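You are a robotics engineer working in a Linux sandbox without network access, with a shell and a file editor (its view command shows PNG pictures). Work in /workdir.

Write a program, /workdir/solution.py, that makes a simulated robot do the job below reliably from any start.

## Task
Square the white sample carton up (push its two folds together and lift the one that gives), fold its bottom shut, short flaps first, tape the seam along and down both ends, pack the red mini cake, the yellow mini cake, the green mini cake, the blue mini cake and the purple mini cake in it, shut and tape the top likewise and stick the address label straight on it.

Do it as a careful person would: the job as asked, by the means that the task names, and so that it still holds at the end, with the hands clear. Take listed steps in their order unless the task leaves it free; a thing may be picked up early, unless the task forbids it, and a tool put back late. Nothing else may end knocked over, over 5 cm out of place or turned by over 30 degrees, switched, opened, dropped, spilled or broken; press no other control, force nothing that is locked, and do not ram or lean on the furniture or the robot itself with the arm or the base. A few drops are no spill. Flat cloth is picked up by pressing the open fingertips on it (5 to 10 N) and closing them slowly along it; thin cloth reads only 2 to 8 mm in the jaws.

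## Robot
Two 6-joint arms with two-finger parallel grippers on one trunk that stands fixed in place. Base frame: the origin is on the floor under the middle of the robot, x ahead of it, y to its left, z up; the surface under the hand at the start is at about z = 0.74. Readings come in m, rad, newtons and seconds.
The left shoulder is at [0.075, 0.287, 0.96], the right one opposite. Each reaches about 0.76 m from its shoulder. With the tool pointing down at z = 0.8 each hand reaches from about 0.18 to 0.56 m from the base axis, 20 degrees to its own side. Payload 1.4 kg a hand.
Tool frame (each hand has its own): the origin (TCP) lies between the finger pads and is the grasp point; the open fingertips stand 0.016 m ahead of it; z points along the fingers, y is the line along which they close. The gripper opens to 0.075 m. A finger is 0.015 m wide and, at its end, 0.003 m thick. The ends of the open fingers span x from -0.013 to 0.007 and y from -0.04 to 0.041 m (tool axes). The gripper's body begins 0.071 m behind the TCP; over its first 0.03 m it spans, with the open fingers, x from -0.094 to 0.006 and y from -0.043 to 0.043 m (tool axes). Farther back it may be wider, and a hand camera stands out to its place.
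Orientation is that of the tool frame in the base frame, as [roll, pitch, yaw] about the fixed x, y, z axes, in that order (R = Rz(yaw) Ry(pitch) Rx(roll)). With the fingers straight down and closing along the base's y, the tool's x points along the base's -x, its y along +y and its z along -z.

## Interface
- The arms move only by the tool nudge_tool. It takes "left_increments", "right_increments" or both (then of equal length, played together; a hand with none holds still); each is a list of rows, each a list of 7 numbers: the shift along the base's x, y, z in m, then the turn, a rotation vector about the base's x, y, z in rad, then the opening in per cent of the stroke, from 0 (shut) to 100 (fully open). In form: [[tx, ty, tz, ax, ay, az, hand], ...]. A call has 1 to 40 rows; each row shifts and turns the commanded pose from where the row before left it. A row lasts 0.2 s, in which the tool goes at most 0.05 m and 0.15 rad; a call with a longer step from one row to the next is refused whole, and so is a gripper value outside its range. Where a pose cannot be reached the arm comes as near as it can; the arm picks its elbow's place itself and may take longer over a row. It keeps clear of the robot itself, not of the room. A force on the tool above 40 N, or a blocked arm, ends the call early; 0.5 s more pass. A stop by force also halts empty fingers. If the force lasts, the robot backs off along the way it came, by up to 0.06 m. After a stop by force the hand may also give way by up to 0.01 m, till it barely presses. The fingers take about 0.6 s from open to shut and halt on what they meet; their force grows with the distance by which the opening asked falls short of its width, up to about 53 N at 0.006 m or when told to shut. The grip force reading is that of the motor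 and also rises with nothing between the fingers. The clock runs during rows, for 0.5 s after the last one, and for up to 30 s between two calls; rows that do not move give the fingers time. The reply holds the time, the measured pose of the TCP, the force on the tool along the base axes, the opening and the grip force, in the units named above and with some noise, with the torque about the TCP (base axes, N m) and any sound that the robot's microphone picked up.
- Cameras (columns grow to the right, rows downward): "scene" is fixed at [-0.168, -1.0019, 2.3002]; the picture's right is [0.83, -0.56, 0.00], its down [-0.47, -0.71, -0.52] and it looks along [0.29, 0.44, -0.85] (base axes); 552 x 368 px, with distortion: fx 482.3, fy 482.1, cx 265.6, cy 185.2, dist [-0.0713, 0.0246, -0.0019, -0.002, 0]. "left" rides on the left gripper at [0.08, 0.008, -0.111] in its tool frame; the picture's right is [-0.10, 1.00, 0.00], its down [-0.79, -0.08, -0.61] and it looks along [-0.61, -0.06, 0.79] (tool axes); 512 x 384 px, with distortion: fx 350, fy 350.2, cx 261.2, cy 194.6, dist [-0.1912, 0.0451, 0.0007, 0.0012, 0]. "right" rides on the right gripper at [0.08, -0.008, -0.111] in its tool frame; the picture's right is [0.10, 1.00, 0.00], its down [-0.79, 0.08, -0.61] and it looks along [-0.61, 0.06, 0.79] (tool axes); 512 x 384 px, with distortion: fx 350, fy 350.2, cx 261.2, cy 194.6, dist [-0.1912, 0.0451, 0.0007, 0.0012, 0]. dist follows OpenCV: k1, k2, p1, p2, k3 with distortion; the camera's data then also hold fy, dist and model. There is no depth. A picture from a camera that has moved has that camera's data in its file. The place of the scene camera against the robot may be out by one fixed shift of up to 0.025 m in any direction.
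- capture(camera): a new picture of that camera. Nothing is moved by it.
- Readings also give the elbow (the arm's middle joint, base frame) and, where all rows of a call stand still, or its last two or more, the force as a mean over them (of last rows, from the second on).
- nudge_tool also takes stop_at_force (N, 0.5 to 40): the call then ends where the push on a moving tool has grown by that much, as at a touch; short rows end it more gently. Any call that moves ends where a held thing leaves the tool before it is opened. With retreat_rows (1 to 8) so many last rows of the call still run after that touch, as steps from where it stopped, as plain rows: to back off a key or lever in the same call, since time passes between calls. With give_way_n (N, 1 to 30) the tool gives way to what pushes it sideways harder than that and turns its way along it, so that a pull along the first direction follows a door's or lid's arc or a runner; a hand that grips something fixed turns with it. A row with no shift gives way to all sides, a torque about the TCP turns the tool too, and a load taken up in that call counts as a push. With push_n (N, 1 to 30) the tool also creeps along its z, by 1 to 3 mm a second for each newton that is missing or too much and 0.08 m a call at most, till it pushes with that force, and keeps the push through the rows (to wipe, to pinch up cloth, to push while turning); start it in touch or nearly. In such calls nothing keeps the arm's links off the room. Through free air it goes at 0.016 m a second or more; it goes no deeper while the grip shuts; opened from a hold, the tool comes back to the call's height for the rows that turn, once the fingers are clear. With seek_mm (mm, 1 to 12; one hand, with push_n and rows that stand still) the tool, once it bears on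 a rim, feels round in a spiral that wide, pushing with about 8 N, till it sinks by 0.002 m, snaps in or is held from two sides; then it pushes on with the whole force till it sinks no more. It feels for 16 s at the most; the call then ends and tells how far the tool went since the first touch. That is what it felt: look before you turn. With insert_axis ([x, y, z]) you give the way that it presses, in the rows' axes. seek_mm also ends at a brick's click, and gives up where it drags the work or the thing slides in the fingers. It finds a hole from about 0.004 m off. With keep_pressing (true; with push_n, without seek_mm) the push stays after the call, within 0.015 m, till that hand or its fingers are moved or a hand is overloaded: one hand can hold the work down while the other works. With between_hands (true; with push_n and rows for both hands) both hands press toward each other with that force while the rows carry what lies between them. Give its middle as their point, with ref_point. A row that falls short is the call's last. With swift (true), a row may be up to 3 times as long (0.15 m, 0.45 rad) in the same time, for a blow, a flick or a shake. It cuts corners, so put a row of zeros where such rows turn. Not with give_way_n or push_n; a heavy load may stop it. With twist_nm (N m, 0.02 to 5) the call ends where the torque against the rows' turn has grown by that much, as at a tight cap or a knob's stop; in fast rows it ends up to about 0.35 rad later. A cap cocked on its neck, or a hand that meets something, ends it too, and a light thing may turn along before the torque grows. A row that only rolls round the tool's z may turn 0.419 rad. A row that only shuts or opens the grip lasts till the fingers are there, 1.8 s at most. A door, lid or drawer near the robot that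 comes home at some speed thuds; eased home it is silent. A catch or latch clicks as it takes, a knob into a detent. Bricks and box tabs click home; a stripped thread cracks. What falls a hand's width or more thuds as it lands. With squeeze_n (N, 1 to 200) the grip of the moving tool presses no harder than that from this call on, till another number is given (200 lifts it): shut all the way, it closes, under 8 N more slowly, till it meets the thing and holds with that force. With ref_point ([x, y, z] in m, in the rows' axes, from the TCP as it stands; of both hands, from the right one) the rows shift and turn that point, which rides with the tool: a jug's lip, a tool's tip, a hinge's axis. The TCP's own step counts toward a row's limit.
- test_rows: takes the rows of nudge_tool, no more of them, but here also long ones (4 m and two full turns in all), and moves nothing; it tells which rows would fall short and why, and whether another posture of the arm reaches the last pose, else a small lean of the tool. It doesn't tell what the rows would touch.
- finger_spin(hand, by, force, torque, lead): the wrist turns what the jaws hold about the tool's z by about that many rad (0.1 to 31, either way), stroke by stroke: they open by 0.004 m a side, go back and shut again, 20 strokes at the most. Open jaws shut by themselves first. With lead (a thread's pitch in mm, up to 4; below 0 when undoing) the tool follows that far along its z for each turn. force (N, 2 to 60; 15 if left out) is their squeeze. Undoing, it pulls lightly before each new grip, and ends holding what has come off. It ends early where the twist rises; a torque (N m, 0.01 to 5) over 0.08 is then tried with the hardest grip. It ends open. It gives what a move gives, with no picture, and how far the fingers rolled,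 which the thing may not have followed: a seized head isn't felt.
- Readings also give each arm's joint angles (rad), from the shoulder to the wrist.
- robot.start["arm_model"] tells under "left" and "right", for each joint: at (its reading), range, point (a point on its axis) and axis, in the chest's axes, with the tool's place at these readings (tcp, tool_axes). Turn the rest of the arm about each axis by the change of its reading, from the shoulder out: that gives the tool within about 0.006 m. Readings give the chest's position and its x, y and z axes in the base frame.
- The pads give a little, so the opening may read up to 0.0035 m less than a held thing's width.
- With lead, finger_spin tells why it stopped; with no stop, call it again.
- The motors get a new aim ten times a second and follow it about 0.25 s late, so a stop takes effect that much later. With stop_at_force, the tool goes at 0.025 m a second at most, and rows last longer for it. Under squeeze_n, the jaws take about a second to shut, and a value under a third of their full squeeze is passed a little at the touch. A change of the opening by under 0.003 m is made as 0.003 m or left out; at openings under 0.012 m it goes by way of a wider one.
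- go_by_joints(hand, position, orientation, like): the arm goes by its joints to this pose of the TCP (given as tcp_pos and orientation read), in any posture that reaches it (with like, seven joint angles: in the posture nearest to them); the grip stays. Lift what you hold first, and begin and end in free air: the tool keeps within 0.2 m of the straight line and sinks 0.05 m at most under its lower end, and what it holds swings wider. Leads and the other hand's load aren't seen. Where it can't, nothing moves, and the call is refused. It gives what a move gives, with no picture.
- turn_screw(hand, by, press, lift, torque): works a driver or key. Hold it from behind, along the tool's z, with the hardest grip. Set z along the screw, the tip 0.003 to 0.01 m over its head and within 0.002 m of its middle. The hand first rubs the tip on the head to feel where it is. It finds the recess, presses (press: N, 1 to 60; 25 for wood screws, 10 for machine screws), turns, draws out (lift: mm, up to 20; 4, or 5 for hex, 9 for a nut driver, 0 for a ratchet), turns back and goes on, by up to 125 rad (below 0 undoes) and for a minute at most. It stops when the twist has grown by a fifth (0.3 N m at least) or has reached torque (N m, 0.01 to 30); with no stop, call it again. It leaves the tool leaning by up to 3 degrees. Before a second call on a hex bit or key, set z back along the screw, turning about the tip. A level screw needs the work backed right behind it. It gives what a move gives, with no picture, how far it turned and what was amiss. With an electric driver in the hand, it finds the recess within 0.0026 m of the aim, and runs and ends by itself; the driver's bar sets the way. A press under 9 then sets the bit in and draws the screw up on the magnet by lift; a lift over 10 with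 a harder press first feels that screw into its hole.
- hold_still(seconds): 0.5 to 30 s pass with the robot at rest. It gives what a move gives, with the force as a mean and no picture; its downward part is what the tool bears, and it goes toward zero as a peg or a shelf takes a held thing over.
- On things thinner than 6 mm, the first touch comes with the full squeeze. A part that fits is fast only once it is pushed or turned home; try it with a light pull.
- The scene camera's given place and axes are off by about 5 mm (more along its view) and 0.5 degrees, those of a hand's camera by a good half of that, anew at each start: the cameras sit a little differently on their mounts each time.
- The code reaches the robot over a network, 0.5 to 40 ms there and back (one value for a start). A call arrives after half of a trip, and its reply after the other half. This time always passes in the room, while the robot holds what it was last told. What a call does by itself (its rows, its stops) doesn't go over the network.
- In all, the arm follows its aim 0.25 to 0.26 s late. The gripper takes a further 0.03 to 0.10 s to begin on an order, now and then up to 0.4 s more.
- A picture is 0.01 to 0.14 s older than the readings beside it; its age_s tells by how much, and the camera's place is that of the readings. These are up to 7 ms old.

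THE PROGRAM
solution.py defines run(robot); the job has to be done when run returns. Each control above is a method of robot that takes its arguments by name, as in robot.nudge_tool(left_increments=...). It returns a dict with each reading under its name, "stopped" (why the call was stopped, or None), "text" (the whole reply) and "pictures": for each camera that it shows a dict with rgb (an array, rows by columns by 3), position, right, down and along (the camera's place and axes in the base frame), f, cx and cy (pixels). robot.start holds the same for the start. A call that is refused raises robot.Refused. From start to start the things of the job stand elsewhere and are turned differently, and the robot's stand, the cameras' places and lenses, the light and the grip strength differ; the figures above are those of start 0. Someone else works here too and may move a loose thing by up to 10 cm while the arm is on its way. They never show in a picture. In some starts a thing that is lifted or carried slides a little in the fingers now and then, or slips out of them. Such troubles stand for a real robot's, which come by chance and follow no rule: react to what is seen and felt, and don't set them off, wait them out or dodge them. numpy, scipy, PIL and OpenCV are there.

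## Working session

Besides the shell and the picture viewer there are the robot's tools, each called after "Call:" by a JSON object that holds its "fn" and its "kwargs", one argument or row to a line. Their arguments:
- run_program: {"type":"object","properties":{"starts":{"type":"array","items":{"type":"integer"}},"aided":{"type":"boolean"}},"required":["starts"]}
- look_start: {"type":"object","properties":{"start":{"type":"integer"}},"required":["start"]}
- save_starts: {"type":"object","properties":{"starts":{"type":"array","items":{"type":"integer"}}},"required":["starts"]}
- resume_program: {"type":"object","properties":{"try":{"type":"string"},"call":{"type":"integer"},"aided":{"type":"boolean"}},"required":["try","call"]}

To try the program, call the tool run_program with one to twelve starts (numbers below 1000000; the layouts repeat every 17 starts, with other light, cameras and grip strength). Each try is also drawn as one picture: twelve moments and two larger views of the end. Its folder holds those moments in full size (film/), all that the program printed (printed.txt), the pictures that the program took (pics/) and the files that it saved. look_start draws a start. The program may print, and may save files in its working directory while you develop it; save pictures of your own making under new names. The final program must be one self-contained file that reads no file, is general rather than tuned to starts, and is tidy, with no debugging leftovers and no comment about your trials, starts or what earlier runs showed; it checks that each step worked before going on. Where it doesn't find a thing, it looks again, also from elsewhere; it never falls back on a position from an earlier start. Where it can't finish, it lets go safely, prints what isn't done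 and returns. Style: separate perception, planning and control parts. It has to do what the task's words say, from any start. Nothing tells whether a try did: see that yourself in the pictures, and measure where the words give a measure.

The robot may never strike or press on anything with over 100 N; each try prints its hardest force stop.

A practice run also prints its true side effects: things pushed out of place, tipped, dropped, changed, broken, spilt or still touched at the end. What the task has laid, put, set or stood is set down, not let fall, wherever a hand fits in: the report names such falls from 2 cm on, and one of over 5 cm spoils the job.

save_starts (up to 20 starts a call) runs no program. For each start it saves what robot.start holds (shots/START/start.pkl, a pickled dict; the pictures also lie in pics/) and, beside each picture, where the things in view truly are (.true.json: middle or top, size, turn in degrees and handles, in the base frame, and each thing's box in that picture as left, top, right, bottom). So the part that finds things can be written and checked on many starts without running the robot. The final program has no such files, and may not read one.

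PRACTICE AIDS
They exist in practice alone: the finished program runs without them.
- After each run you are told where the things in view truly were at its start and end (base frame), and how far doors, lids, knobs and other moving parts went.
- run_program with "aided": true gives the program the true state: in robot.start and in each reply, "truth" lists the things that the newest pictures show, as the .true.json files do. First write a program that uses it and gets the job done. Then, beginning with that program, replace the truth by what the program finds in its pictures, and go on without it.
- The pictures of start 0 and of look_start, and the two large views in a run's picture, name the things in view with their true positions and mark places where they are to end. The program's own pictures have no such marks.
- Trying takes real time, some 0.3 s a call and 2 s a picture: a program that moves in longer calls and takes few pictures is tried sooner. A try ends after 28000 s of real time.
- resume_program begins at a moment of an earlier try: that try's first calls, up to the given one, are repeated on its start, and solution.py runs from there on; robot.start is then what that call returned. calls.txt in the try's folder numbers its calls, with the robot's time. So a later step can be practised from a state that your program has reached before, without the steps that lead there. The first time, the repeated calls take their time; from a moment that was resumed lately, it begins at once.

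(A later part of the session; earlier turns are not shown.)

```bash
cd /workdir/dev; ls; cat job.py
```

```text
__pycache__
brace.py
btab.py
btrace.py
build.py
cast.py
cmds.py
control.py
crop.py
da.sh
dbg.py
drive.py
dry.py
dryall.py
ed.py
finders.py
gang.py
gedge.py
geometry.py
glean.py
go.sh
gtrace.py
gtrue.py
head.txt
job.py
jumps.py
lab.py
lab2.py
layouts.py
ldet.py
lend.py
lg.sh
lgrip.py
ltab.py
ltrace.py
mont.py
mover.py
mtr.py
old
ov.py
planning.py
plans.py
ptrace.py
pv.py
py
rec.py
rough.py
rp.py
search.py
sl.sh
slip.py
stub.py
survey.py
sv.py
synth.py
things.py
tr.sh
trace.py
views.py
worker.py
x1.py
x2.py
x3.py
x4.py
x5.py
x6.py
xl.py
xp.py
xr.py
from worker import *


# =====================================================================================
# Control: the steps of the job
# =====================================================================================
TOP_SPOTS = {"left": (-0.092, 0, TOP + 0.002), "right": (0.092, 0, TOP + 0.002)}
SIDE_SPOTS = {"left": (-0.1, WIDTH / 2 + CARD, 0), "right": (0.1, WIDTH / 2 + CARD, 0)}
STOP_FORCE, TAPED_DEPTH = 6, 0.028


class Job(Worker):
    """Each step begins from the state that was last seen, so that it can be taken up again after a trouble."""

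    def __init__(self, robot):
        super().__init__(robot)
        self.retry = 0

    # ---- the carton's place and shape ----------------------------------------------
    def still_in_place(self, evidences):
        """A quick check by a view that shows only a part of the carton."""
        confirm(edge_fit(self.carton, evidences) > 0.11 - 0.03 * self.retry, "the carton has been moved")

    def drag(self, goal, spots, force=4):
        """Slide the carton to a pose with fingertips that press on it. They aim beyond it, and farther if they stay short."""
        def pushing(hand, T, beyond):
            return Step(shifted(T, beyond * ways[hand]), force * (0.33 * ways[hand] - EZ))

        arms, carton = self.arms, self.carton
        for span in (1, 0.7):
            paths, merit = plan_drag(arms, carton, goal, {hand: vec(span, 1, 1) * spot for hand, spot in spots.items()})
            if merit > 0.03:
                break
        if merit < 0:
            goal = between(carton.T, goal, 0.6)
            paths, merit = plan_drag(arms, carton, goal, {"right": np.mean(list(spots.values()), 0)})
        require(merit, "drag the carton")
        arms.travel({**PARK, **{hand: raised(path[0], 0.04) for hand, path in paths.items()}}, 0)
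        self.move({hand: [raised(path[0], 0.004), Step(path[0], -force * EZ)] for hand, path in paths.items()}, speed=0.06)
        ways = {hand: unit(tf(path[-1], TIP) - tf(path[0], TIP) + 1e-9) for hand, path in paths.items()}
        self.move({hand: [pushing(hand, T, 0.009) for T in path[1:]] for hand, path in paths.items()}, speed=0.08)
        for beyond in (0.018, 0.027):
            short = [hand for hand, path in paths.items() if (tf(path[-1], TIP) - tf(arms.where(hand), TIP)) @ ways[hand] > 0.005]
            if short:
                self.move({hand: [pushing(hand, paths[hand][-1], beyond)] for hand in short}, speed=0.05)
        self.move({hand: [arms.where(hand), raised(arms.where(hand), 0.04)] for hand in paths}, speed=0.1)
        self.see_carton(carton.moved_to(goal))

    def drag_to_site(self, plan, spots, force=4):
        """Drag the carton till the plan for its site leaves it where it is."""
        for _ in range(3):
            there = plan(self.arms, self.carton)
            if there is self.carton:
                break
            self.drag(there.T, spots, force)

    def make_room(self):
        """Bring the flat carton to where it can be squared, and the loose things out of its way."""
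        for enough in (0.06, 0.04, 0.02, 0, -0.02, -0.03):
            flat = self.carton
            there = plan_squaring_site(self.arms, flat, enough)
            self.clear(squaring_zone(self.arms, flat, there))
            if there is not flat:
                self.drag(there.T, {"left": (-0.15, 0.004, 0), "right": (0.11, 0.004, 0)}, 7)
            elif separation(self.see_carton(), flat) < 0.02:
                return
        raise Failure("the flat carton does not come to its place")

    def on_fold(self, flat, slack=0.022):
        foot = tf(on_table(*footing(flat)), (LENGTH / 2, 0, 0))
        radius, aimed = (norm(tf(T, TIP) - foot) for T in (self.arms.where("right"), self.arms.aimed("right")))
        confirm(radius > aimed - slack, "the fingertip has slipped off the fold")

    def lead_fold(self, flat, *stages):
        """Lead the right fold along its arc through stages (angle, force), against the left fingertip on the other fold."""
        left, steps = fold_stop(flat), []
        for angle, force in stages:
            T = on_arc(flat, angle, self.arms.goal["right"].opening)
            push = force * unit(tf(left, TIP) - tf(T, TIP))
            steps.append((Step(left, -push * vec(1, 1, 0) - min(STOP_FORCE, force / 2) * EZ), Step(T, push)))
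        self.move(dict(zip(SIDE, zip(*steps))), speed=0.05)
        self.on_fold(flat)

    def meet_groove(self, flat, height):
        """Set the left fingertip on the table as a stop for one fold of the flat carton, and push the right one between the walls' ends
        at the other, at a height over the table as it feels it. The right hand repeats its approach till the joints' friction is made up for."""
        arms, u = self.arms, heading(footing(flat)[1])
        above = {"left": raised(fold_stop(flat), 0.01), "right": fold_tool("right", flat, 0.312, 0.008)}
        arms.travel({hand: raised(T, 0.04) for hand, T in above.items()}, 0)
        self.move({hand: [T] for hand, T in above.items()}, speed=0.08)
        arms.settle(above, 0.002, 2)
        self.move({"left": [raised(arms.aimed("left"), -0.02)], "right": [Step(raised(arms.aimed("right"), -0.008), -4 * EZ)]}, speed=0.04, rest=1)
        goal = fold_tool("right", flat, 0.287, height + tf(arms.where("right"), TIP)[2] - TABLE_Z)
        T = goal
        for _ in range(7):
            self.move({"left": [Step(fold_stop(flat), -STOP_FORCE * EZ)], "right": [shifted(T, 0.035 * u), T, Step(T, -3 * u)]}, speed=0.04)
            error = tf(goal, TIP) - tf(arms.where("right"), TIP)
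            if abs(error[2]) < 0.0009:
                break
            T = shifted(T, np.clip(0.7 * (error - (error @ u) * u), -0.004, 0.004))

    def buckle(self, flat):
        """Push the flat carton's folds together and lift the right one. Returns the walls' angle."""
        arms, u = self.arms, heading(footing(flat)[1])
        self.meet_groove(flat, (0.0087, 0.0078, 0.0096)[self.retry % 3])
        right = arms.aimed("right")
        for force, lift in ((12, 0), (25, 0), (25, 0.007), (25, 0.02)):
            self.move({"left": [Step(fold_stop(flat), force * u - STOP_FORCE * EZ)], "right": [Step(raised(right, lift), -force * u)]}, speed=0.03)
            self.on_fold(flat)
        self.lead_fold(flat, (15, 25), (25, 22), (35, 17))
        opened = norm(tf(arms.where("right"), TIP) - tf(arms.where("left"), TIP)) < 0.389
        if not opened:
            self.lead_fold(flat, (15, 17), (2, 12))
        confirm(opened, "the carton has not opened")
        return 35

    def meet_fold(self, flat, angle, opening=0.032):
        """Set the left fingertip as a stop for a carton that stands partly open, and the open right hand astride its other fold.
        Returns the walls' angle."""
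        arms, u = self.arms, heading(footing(flat)[1])
        left, right = shifted(fold_stop(flat), -0.018 * u), shifted(on_arc(flat, angle, opening), 0.014 * u)
        arms.travel({"left": raised(left, 0.04), "right": raised(right, 0.04)}, {"left": 0, "right": opening})
        self.arrive("right", raised(right, 0.025), speed=0.06)
        self.go("left", raised(left, 0.002), raised(fold_stop(flat), 0.002), Step(fold_stop(flat), -STOP_FORCE * EZ), speed=0.06)
        self.go("right", Step(raised(arms.aimed("right"), -0.025), -EZ), speed=0.04)
        self.lead_fold(flat, (angle, 4), (angle, np.interp(angle, (20, 60, 90), (20, 9, 6))))
        return angle

    def lean_over(self, flat, angle, seconds):
        """Lead the walls from their angle over to the other side and keep them there, so that they spring back square."""
        def pressing(angle, force):
            return Step(on_arc(flat, angle, self.arms.goal["right"].opening), force * unit(-EZ - 0.22 * heading(footing(flat)[1])))

        self.lead_fold(flat, *[stage for stage in ((35, 17), (45, 13), (55, 10), (65, 8), (78, 6)) if stage[0] > angle], (max(angle, 88), 6))
        self.move({"left": [fold_tool("left", flat, -0.16, 0.04), fold_tool("left", flat, -0.24, 0.12)], "right": [pressing(92, 8), pressing(96, 11)]})
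        for angles in ((104,), (112, 120, 127, 133)):
            self.on_fold(flat, 0.012)
            self.go("right", *[pressing(angle, 10) for angle in angles], speed=0.05)
        self.arms.rest(seconds)
        self.go("right", *[pressing(angle, 2) for angle in (125, 112, 100)], *[pressing(94, 0).shifted(rise * EZ) for rise in (0.008, 0.05)], speed=0.06)
        self.see_carton()

    def square(self, tolerance=4 * DEG):
        for seconds in (6, 10, 20):
            if self.carton.shear < tolerance:
                break
            if self.carton.shear > 72 * DEG:
                self.make_room()
            else:
                self.clear(squaring_zone(self.arms, self.carton, self.carton))
            flat, angle = self.carton, 90 - self.carton.shear / DEG
            self.guesses = [lying_carton(*footing(flat), shear) for shear in (0, 45 * DEG, FLAT)]
            self.lean_over(flat, self.buckle(flat) if angle < 12 else self.meet_fold(flat, angle), seconds)
        confirm(abs(self.carton.shear) < 12 * DEG, "the carton is not square")

    def stand_up(self, foot):
        self.drag_to_site(functools.partial(plan_rising_site, foot=foot), SIDE_SPOTS)
        arms, carton = self.arms, self.carton
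        meet, path, merit, standing = plan_stand_up(arms, carton, standing_site(arms, STANDING_YAW), foot)
        require(merit, "stand the carton up")
        arms.travel({"left": PARK["left"], "right": drawn_back(meet, FLAP_ENTRY)}, 0.05)
        self.arrive("right", meet, speed=0.06)
        self.go("right", Step(between(meet, path[0], 0.5), opening=0.02), Step(path[0], opening=0), rest=3, speed=0.05)
        confirm(0.0012 < arms.width("right") < 0.009, "the right hand has missed the flap")
        self.guesses = [standing.folded({FAR_FLAP: -10 * DEG}), carton]
        self.go("right", *[raised(T, -0.004 * (k >= 4)) for k, T in enumerate(path)][1:], speed=0.06, rest=1)
        arms.grip("right", 0.05)
        self.go("right", drawn_back(path[-1], 0.045), speed=0.08)
        confirm(not self.see_carton().lies, "the carton has fallen back")

    def lay_down(self):
        arms = self.arms
        self.drag_to_site(plan_turning_site, TOP_SPOTS)
        path, merit, lying_down = plan_lay_down(arms, self.carton)
        require(merit, "lay the carton down")
        arms.travel({"left": PARK["left"], "right": raised(path[0], 0.04)}, 0)
        self.arrive("right", raised(path[0], 0.008), speed=0.06)
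        arms.bias["right"] = (arms.aimed("right") - raised(path[0], 0.008))[:3, 3]
        self.guesses = [lying_down.moved_to(shifted(lying_down.T, 0.05 * lying_down.T[:3, 2])), self.carton]
        arms.track([{"right": [Step(T, -force * EZ)]} for T, force in zip(path, (4, 4, 3, 2, 1.5))], np.eye(3)[:2], speed=0.04)
        self.go("right", *[shifted(T, arms.bias["right"]) for T in path[5:]], speed=0.03)
        confirm(self.see_carton().lies, "the carton has not tipped over")

    def upend(self):
        """Stand the squared carton on its top flaps."""
        if self.carton.lies:
            self.square()
            self.drag_to_site(functools.partial(plan_rising_site, foot=HEIGHT / 2 + FLAP), SIDE_SPOTS)
            self.square(8 * DEG)
            self.stand_up(HEIGHT / 2 + FLAP)

    def turn_over(self):
        if self.carton.shut:
            self.lay_down()
        if self.carton.lies:
            self.stand_up(TOP)
        self.spread()

    # ---- flaps ---------------------------------------------------------------------
    def spread(self):
        """Slide the open carton to its site and bend its long flaps outward, clear of the short ones."""
        arms, site = self.arms, standing_site(self.arms, FOLDING_YAW)
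        if self.carton.gapes and stands_at(self.carton, site, 0.025, 5 * DEG):
            return
        paths, merit, spread = plan_spread(arms, self.carton, site, -46 * DEG)
        if merit < 0:
            self.slide_to(site)
            paths, merit, spread = plan_spread(arms, self.carton, site, -46 * DEG)
        require(merit, "spread the long flaps")
        self.pinch(paths)
        self.move({hand: [Step(T, -EZ) for T in path[2:5]] for hand, path in paths.items()}, speed=0.06)
        arms.rest(4)
        self.move({hand: [path[3], Step(path[3], opening=PINCH_OPENING)] for hand, path in paths.items()}, speed=0.08)
        self.move({hand: [path[5]] for hand, path in paths.items()})
        flaps = self.see_carton(spread).flaps
        confirm(max(flaps[key] for key in LONG_FLAPS) < -4 * DEG, "the long flaps do not stay spread")

    def fold(self, hand, pinch, roll, press, holding=None):
        """Bend a flap and keep the fingertip on it. The other hand, if it is holding a flap down, leaves when this one takes over."""
        arms = self.arms
        self.pinch({hand: pinch})
        self.go(hand, *roll[:3], speed=0.07)
        if holding:
            self.leave_flap(OTHER[hand], holding)
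            self.park(OTHER[hand])
        for steps, speed in ((roll[3:], 0.07), (press[:2], 0.018), (press[2:] + press[-1:], 0.07)):
            arms.track([{hand: [step]} for step in steps], EZ[None], speed=speed)

    def leave_flap(self, hand, steps):
        self.go(hand, steps[-2].T, raised(steps[2].T, 0.01), raised(steps[2].T, 0.06), speed=0.08)

    def fold_alone(self, hand, key, last, seconds):
        arms, carton = self.arms, self.carton
        plan = plan_fold(arms, hand, carton, key, last)
        self.park(OTHER[hand])
        self.fold(hand, *plan)
        arms.rest(seconds)
        self.leave_flap(hand, plan[2])
        self.see_carton(carton.folded({key: 0.64 * (last - 12) * DEG}))

    def crease(self, hand, key, last):
        """Bend a flap far beyond level, so that it springs back to level."""
        arms, carton = self.arms, self.carton
        steps = plan_crease(arms, hand, carton, key, last)
        arms.travel({OTHER[hand]: PARK[OTHER[hand]], hand: raised(steps[0].T, 0.03)}, steps[0].opening)
        arms.track([{hand: [step]} for step in steps[:1] * 2 + steps + steps[-1:]], sliding=True, speed=0.05)
        arms.rest(2)
        self.go(hand, *[Step(step.T, opening=step.opening) for step in steps[-2::-1]], raised(steps[0].T, 0.03), speed=0.06)
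        self.see_carton(carton.folded({key: PI / 2}))

    def fold_right_flap(self):
        if self.carton.flaps[RIGHT_FLAP] < 42 * DEG:
            self.fold_alone("right", RIGHT_FLAP, 100, 3 + 4 * self.retry)
            confirm(self.carton.flaps[RIGHT_FLAP] > 42 * DEG, "the right flap has sprung back")
        for last, enough in ((152, 82), (158, 80), (162, 75)):
            if self.carton.flaps[RIGHT_FLAP] < enough * DEG:
                self.crease("right", RIGHT_FLAP, last)
        confirm(self.carton.flaps[RIGHT_FLAP] > 71 * DEG, "the right flap does not stay down")

    def fold_far_flap(self):
        """The right hand folds the left short flap and holds it down till the far flap lies over it."""
        arms, carton = self.arms, self.carton
        short, far = plan_trapping(arms, carton)
        self.park("left")
        self.guesses = [carton.folded({LEFT_FLAP: 87 * DEG, FAR_FLAP: 50 * DEG})]
        self.fold("right", *short)
        self.fold("left", *far, holding=short[2])
        arms.rest(6)
        self.leave_flap("left", far[2])
        confirm(self.see_carton().traps_short_flaps, "the far flap does not lie over the short ones")

    def slide_to(self, site):
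        slack = 0.75 ** self.retry
        for _ in range(2):
            if stands_at(self.carton, site, 0.016 * slack, 4 * DEG * slack):
                break
            if self.carton.shut:
                self.drag(raised(site, self.carton.T[2, 3] - TABLE_Z), TOP_SPOTS)
                continue
            hand, path, there = plan_slide(self.arms, self.carton, site)
            self.park(OTHER[hand])
            self.pinch({hand: path})
            self.go(hand, Step(path[2], -0.5 * EZ), speed=0.04, turn=0.15)
            self.arms.settle({hand: path[2]}, 0.003, 2)
            self.go(hand, Step(path[2], opening=PINCH_OPENING), path[3], speed=0.08)
            self.see_carton(there)

    def close(self):
        """Fold the upper flaps shut, short ones first, and tape them."""
        if self.is_taped():
            return
        self.stage_gun()
        if not self.carton.traps_short_flaps:
            self.spread()
            self.fold_right_flap()
            self.fold_far_flap()
        for seconds in (6, 8, 12):
            if np.ptp(self.carton.gap) > 0.061:
                self.fold_alone("left", min(LONG_FLAPS, key=self.carton.flaps.get), 90, seconds)
        confirm(np.ptp(self.carton.gap) < 0.069, "the long flaps have sprung back")
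        self.slide_to(standing_site(self.arms, TAPING_YAW))
        self.take_gun(TAPING_GRIP)
        self.tape(self.sight_gun())
        confirm(self.is_taped(), "the tape does not run along the seam and down both ends")

    # ---- tape ----------------------------------------------------------------------
    def sight_gun(self):
        """Show the gun to the left camera, in line with the seam. Returns the tool's pose in the frame of the gun as it is seen."""
        arms, carton = self.arms, self.carton
        arms.travel({"right": gun_upright(carton, WALL_RUN + 0.025, TOP + 0.08, 92) @ TAPING_GRIP}, speed=0.15, turn=0.5)
        self.view_from(["left"], carton.at(END + 0.03, 0, TOP + 0.09), 0.42, carton.T[:3, :3] @ vec(1, 0, -0.6))
        self.still_in_place(self.look(["left"]))
        nose = find_nose(GunNose(arms.where("right") @ inv(TAPING_GRIP)), TAPING_GRIP, self.seen)
        confirm(nose, "the tape gun does not show in the hand")
        return inv(shifted(nose.T, -seam_offset(carton, self.seen))) @ arms.where("right")

    def hold_long_flaps(self):
        """Leaves the open left hand astride the seam, holding both flaps down."""
        arms, carton = self.arms, self.carton
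        hold = plan_press(arms, "left", carton, -0.075, STROKE, alone=False)
        astride = shifted(hold, np.mean(carton.gap) * carton.T[:3, 1])
        arms.travel({"left": raised(astride, 0.085)}, STROKE)
        self.arrive("left", raised(astride, 0.07), speed=0.06)
        self.go("left", raised(arms.aimed("left"), -0.025), Step(raised(hold, 0.025), -3 * EZ), Step(hold, -10 * EZ), Step(hold, -16 * EZ), speed=0.04)
        self.things["carton"], self.guesses = carton.closed(), [carton.closed(), carton.closed(52 * DEG)]
        confirm(abs(arms.where("left")[2, 3] - hold[2, 3]) < 0.016, "the long flaps are not down")

    def tape(self, grip):
        """Roll the gun up the right wall, along the seam and down the left wall, and cut the tape. The left hand holds the carton:
        first astride the seam, then beside it."""
        arms, carton = self.arms, self.carton.closed()
        R = carton.T[:3, :3]

        def step(x, z, raise_by, fx=0.0, fz=0.0):
            T = shifted(gun_upright(carton, x, z, raise_by), -ROLLER_DRIFT * (fz < -2 and x < 0.05) * R[:, 1])
            return Step(T @ grip, R @ vec(fx, 0, fz), inv(grip)[:3, 3])

        def roll(steps, lower=0.0, may_snap=False):
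            """Returns how far the roller has gone beyond its last aim."""
            for s in [s.shifted(-lower * EZ) for s in steps]:
                pressing = R.T @ s.wrench[:3]
                brace = Step(arms.aimed("left"), -HOLDING_FORCE * EZ - 0.6 * pressing[0] * R[:, 0])
                arms.track([{"right": [s]}], R.T[np.abs(pressing) < 1.2], meanwhile={"left": [brace]}, speed=0.05)
                beyond = (tf(arms.where("right"), s.at) - tf(s.T, s.at)) @ unit(s.wrench[:3] + 1e-9)
                confirm(norm(pressing) < 3 or beyond < 0.022, "the tape gun has lost touch with the carton")
                confirm(may_snap or not arms.heard("snap"), "the tape has torn")
            return beyond

        steps = [step(x, z, raise_by, fx, fz) for (x, z, _, _, fx, fz), raise_by in zip(TAPE_PATH, plan_taping(arms, carton, grip))]
        cuts = [step(-WALL_RUN, TAPE_PATH[-1][1], raise_by, 4, 0) for raise_by in (42, 50, 56, 62)]
        off = step(-WALL_RUN - 0.025, TAPE_PATH[-1][1], 42)
        self.hold_long_flaps()
        hold = plan_hold(arms, carton, steps[HAND_OVER:] + cuts + [off])
        arms.travel({"right": steps[0].T}, speed=0.15, turn=0.5)
        roll(steps[:UNDER_WAY], may_snap=True)
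        lower = np.clip(roll(steps[UNDER_WAY:HAND_OVER + 1]) - GRIP_GIVE, 0, 0.012)
        self.go("left", arms.aimed("left"), raised(arms.aimed("left"), 0.035))
        arms.travel({"left": raised(hold, 0.03)}, 0)
        self.go("left", hold, Step(hold, -16 * EZ), speed=0.06)
        roll(steps[HAND_OVER + 1:-1], lower)
        for cut in steps[-1:] + cuts:
            roll([cut], lower, may_snap=True)
            if arms.heard("snap"):
                break
        self.move({"right": [off], "left": [Step(hold, -12 * EZ)]}, speed=0.05)
        self.go("left", hold, raised(hold, 0.03))
        self.park("left")
        self.put_down("right")
        self.see_carton()

    def is_taped(self):
        """Judge the tape by the last look at the carton."""
        return self.carton.shut and taped_share(self.carton, self.seen, -0.115, 0.115) > 0.85 and all(map(self.end_is_taped, SIDE))

    def end_is_taped(self, hand):
        """Whether the tape runs down the end wall on this hand's side. The hand takes a closer look if the last one does not show that."""
        carton, side = self.carton, -SIDE[hand]
        for sight in ((-side, 0.2, -0.2), (-side, 0.3, -0.6)):
            with contextlib.suppress(Failure):
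                if taped_depth(carton, self.seen, side) < TAPED_DEPTH:
                    self.view_from([hand], carton.at(side * END, 0, 0.02), 0.33, carton.T[:3, :3] @ sight)
                    self.look([hand])
        return taped_depth(carton, self.seen, side) >= TAPED_DEPTH

    # ---- cakes and label -----------------------------------------------------------
    def look_inside(self, x=0.0, y=0.05):
        self.arms.travel({"right": plan_view(self.arms, "right", self.carton.at(x, y, 0), -EZ)}, speed=0.16, turn=0.55)
        return self.look(["right"])

    def is_packed(self, name):
        """Whether a cake shows in the carton, in the last look or else from one of several places."""
        spots = (CAKE_SPOTS[COLOURS.index(name)][1:], (0.05, 0.05), (-0.02, -0.07))
        return holds(self.carton, name, self.seen) or any(holds(self.carton, name, self.look_inside(*spot)) for spot in spots)

    def pack(self, name):
        arms = self.arms
        if name not in self.things and self.is_packed(name):
            return
        self.spread()
        paths, setting = plan_packing(arms, self.carton, COLOURS.index(name))

        def merits():
            return np.minimum(setting, cake_merits(arms, "right", name, self.known(name).T).max(1) + 0.04)

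        enough = min(0.09, setting.max() - 0.02)
        if merits().max() < enough:
            self.move_cake(name, self.carton.points(), setting > enough)
        self.park("left")
        tilt = best(range(len(paths)), merits(), "pack the %s cake" % name, 0.2, -0.0002 * np.abs(CAKE_TILTS))
        entry, above, low, there, clear = paths[tilt]
        self.pick_cake("right", name, tilt)
        self.still_in_place(self.look_inside())
        arms.travel({"right": entry}, speed=0.16, turn=0.55)
        self.arrive("right", above, speed=0.1)
        arms.bias["right"] = (arms.aimed("right") - above)[:3, 3]
        arms.track([{"right": [Step(T)]} for T in (low, there, raised(there, -0.004))], speed=0.06)
        del self.loads["right"]
        arms.let_go("right", 0.066)
        self.go("right", clear, entry, speed=0.1)
        arms.grip("right", STROKE, 1, squeeze_n=200)
        self.see_carton()
        confirm(self.is_packed(name), "the %s cake does not show in the carton" % name)

    def take_label(self):
        """Peel the label off its feeder by its free end, which the slanting fingers bend upward. Returns the tool's pose in the label's frame."""
        arms = self.arms
        self.drag_to_site(plan_labelling_site, TOP_SPOTS, 6)
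        self.park("right")
        label = self.see("feeder", "left", 0.33).T
        confirm(shows_label(label, self.seen), "there is no label on the feeder")
        grip = best(LABEL_GRIPS, label_merits(arms, self.carton), "take the label", 0.15, -0.001 * np.arange(len(LABEL_GRIPS)))
        arms.travel({"left": shifted(label @ grip, -0.04 * label[:3, 0])}, 0.035)
        self.go("left", label @ grip, speed=0.04)
        pinch = raised(label @ grip, Feeder.OVERHANG * abs(grip[0, 1]))
        self.arrive("left", pinch, speed=0.04)
        self.go("left", pinch)  # takes the strain off the joints, which the closing fingers would shake loose
        arms.grip("left", 0, 5)
        self.go("left", *[shifted(label @ grip, rise * EZ - back * label[:3, 0]) for rise, back in ((0.018, 0.005), (0.05, 0.03))], speed=0.025)
        self.go("left", shifted(label @ grip, 0.14 * EZ - 0.06 * label[:3, 0]), speed=0.06)
        confirm(arms.width("left") > 0.0001 or not shows_label(label, self.look(["left"])), "the label has stayed on the feeder")
        arms.take("left", carried(inv(grip), balls((-0.03, 0, -0.015), (0.03, 0, -0.055), 0.04, 2)))
        return grip

    def lay_label(self, grip):
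        """Lower the label onto the carton, free end first; the right hand holds that end while the left lets go."""
        arms = self.arms
        for _ in range(3):
            carton = self.carton
            arms.travel({"left": label_on(carton, 0, 0.1) @ grip}, speed=0.12, turn=0.4)
            if separation(self.see_carton(hands=["right"]), carton) < 0.02:
                break
        self.arrive("left", label_on(carton, 0, 0.075, 5) @ grip, speed=0.05)
        offset = (arms.aimed("left") - label_on(carton, 0, 0.075, 5) @ grip)[:3, 3]
        self.go("left", *[shifted(label_on(carton, 0, height, pitch) @ grip, offset) for height, pitch in ((0.04, 15), (0.012, 12))], speed=0.03)
        arms.take("left", NOTHING)
        dab = plan_press(arms, "right", carton, 0.015, alone=False)
        arms.travel({"right": raised(dab, 0.05)}, 0)
        self.go("right", dab, Step(dab, -8 * EZ), speed=0.05)
        arms.grip("left", 0.014)
        self.go("left", label_on(carton, 0.05, 0.012, 12) @ grip, speed=0.02)
        self.go("left", label_on(carton, 0.07, 0.07, 20) @ grip)
        self.go("right", dab, raised(dab, 0.05))

    def is_labelled(self):
        """Whether, in the last look at the carton, something hides the middle of its tape."""
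        return taped_share(self.carton, self.seen, -0.055, 0.025) < 0.25

    def stick_label(self):
        self.see_carton()
        if not self.is_labelled():
            self.lay_label(self.take_label())
        self.park("left")
        for x in (0.028, -0.015, -0.055):
            dab = plan_press(self.arms, "right", self.carton, x, 0.04)
            self.arms.travel({"right": raised(dab, 0.04)}, 0.04)
            self.go("right", dab, Step(dab, -7 * EZ), dab, raised(dab, 0.04), speed=0.06)
        self.see_carton()
        confirm(self.is_labelled(), "the label does not show on the carton")

    # ---- the whole job -------------------------------------------------------------
    def steps(self):
        return [("find the things", self.survey), ("square the carton up", self.upend), ("fold and tape its bottom", self.close),
                ("turn it over", self.turn_over), *[("pack the %s cake" % name, functools.partial(self.pack, name)) for name in COLOURS],
                ("shut and tape the top", self.close), ("stick the label on", self.stick_label)]

    def attempt(self, step, tries=6):
        """Take a step, again after each trouble, and with smaller margins where there is no room. Returns whether it worked."""
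        troubles, self.arms.leeway = (Failure, self.arms.robot.Refused), 0.0
        for self.retry in range(tries):
            try:
                step()
                return True
            except troubles as trouble:
                print("Trouble: %s." % trouble)
                self.arms.leeway += 0.03 * isinstance(trouble, Cramped)
            with contextlib.suppress(*troubles):
                self.recover()
        return False


def run(robot):
    job = Job(robot)
    left_to_do = [what for what, _ in itertools.dropwhile(lambda step: job.attempt(step[1]), job.steps())]
    for what, step in (("put the tape gun back", job.return_gun), ("draw the hands back", functools.partial(job.park, *SIDE))):
        if not job.attempt(step, 3):
            left_to_do.append(what)
    print("Not done: %s." % "; ".join(left_to_do) if left_to_do else "The carton is packed, taped and labelled.")
```

```bash
cd /workdir/dev; cat xr.py; cat rp.py; cat go.sh; cat da.sh; cat /workdir/solution.py
```

```text
from rp import *
import plans as P
def run(robot,run='90_341',ck=81,N=92):
    job=begin(robot,run,ck,N); flat=job.carton; job.limit=3
    def step():
        J.on_arc=P.on_arc
        if job.retry: return job.upend()
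        J.on_arc=lambda flat,a: fold_tool("right", flat, LENGTH / 2 + 0.169 * np.cos(a * DEG), 0.002 + 0.169 * np.sin(a * DEG))
        job.guesses=[lying_carton(*footing(flat),s) for s in (0,45*DEG,FLAT)]
        job.buckle(flat); job.lean_over(flat,2,6)
    try: print(job.attempt(step))
    except Stop: print('stop')
"""begin(robot,'90_341',ck,N): a DevJob from checkpoint ck whose calls up to N are served from the record"""
from drive import *
from rec import load, rundir
class Replay:
    def __init__(s,robot,calls): s.robot,s.calls,s.start,s.Refused=robot,calls,robot.start,robot.Refused
    def __getattr__(s,name):
        def f(**kw):
            if not s.calls: return getattr(s.robot,name)(**kw)
            n,nm,k,r=s.calls.pop(0); assert nm==name,(n,nm,name); return r
        return f
def begin(robot,run,ck,N):
    f=glob.glob(rundir(run)+'/ck_%03d_*'%ck)[0]
    lab=Lab(Replay(robot,[c for c in load(run) if ck<c[0]<=N]))
    class S: start=pickle.load(open(f,'rb'))['reading']
    job=DevJob(S); job.arms.robot=lab; load_checkpoint(job,lab,f); return job
#!/bin/bash
# go.sh [checkpoint-glob] [until]: write the dev stub
ck=None; [ -n "$1" ] && [ "$1" != - ] && ck="'$(ls /workdir/runs/$1 | tail -1)'"
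un=None; [ -n "$2" ] && un="'$2'"
printf "import sys\nsys.path.insert(0,'/workdir/dev')\nimport drive\ndef run(robot): drive.run(robot,$ck,$un,${3:-5})\n" > /workdir/solution.py; tail -1 /workdir/solution.py
#!/bin/bash
# da.sh until layouts...: dry runs, two at a time
export OMP_NUM_THREADS=1 OPENBLAS_NUM_THREADS=1; u=$1; shift
echo "$@" | tr ' ' '\n' | xargs -P2 -I{} /workdir/dev/py dryall.py $u {} | sort -n
import sys
sys.path.insert(0,'/workdir/dev')
import xr
def run(robot): xr.run(robot)
```

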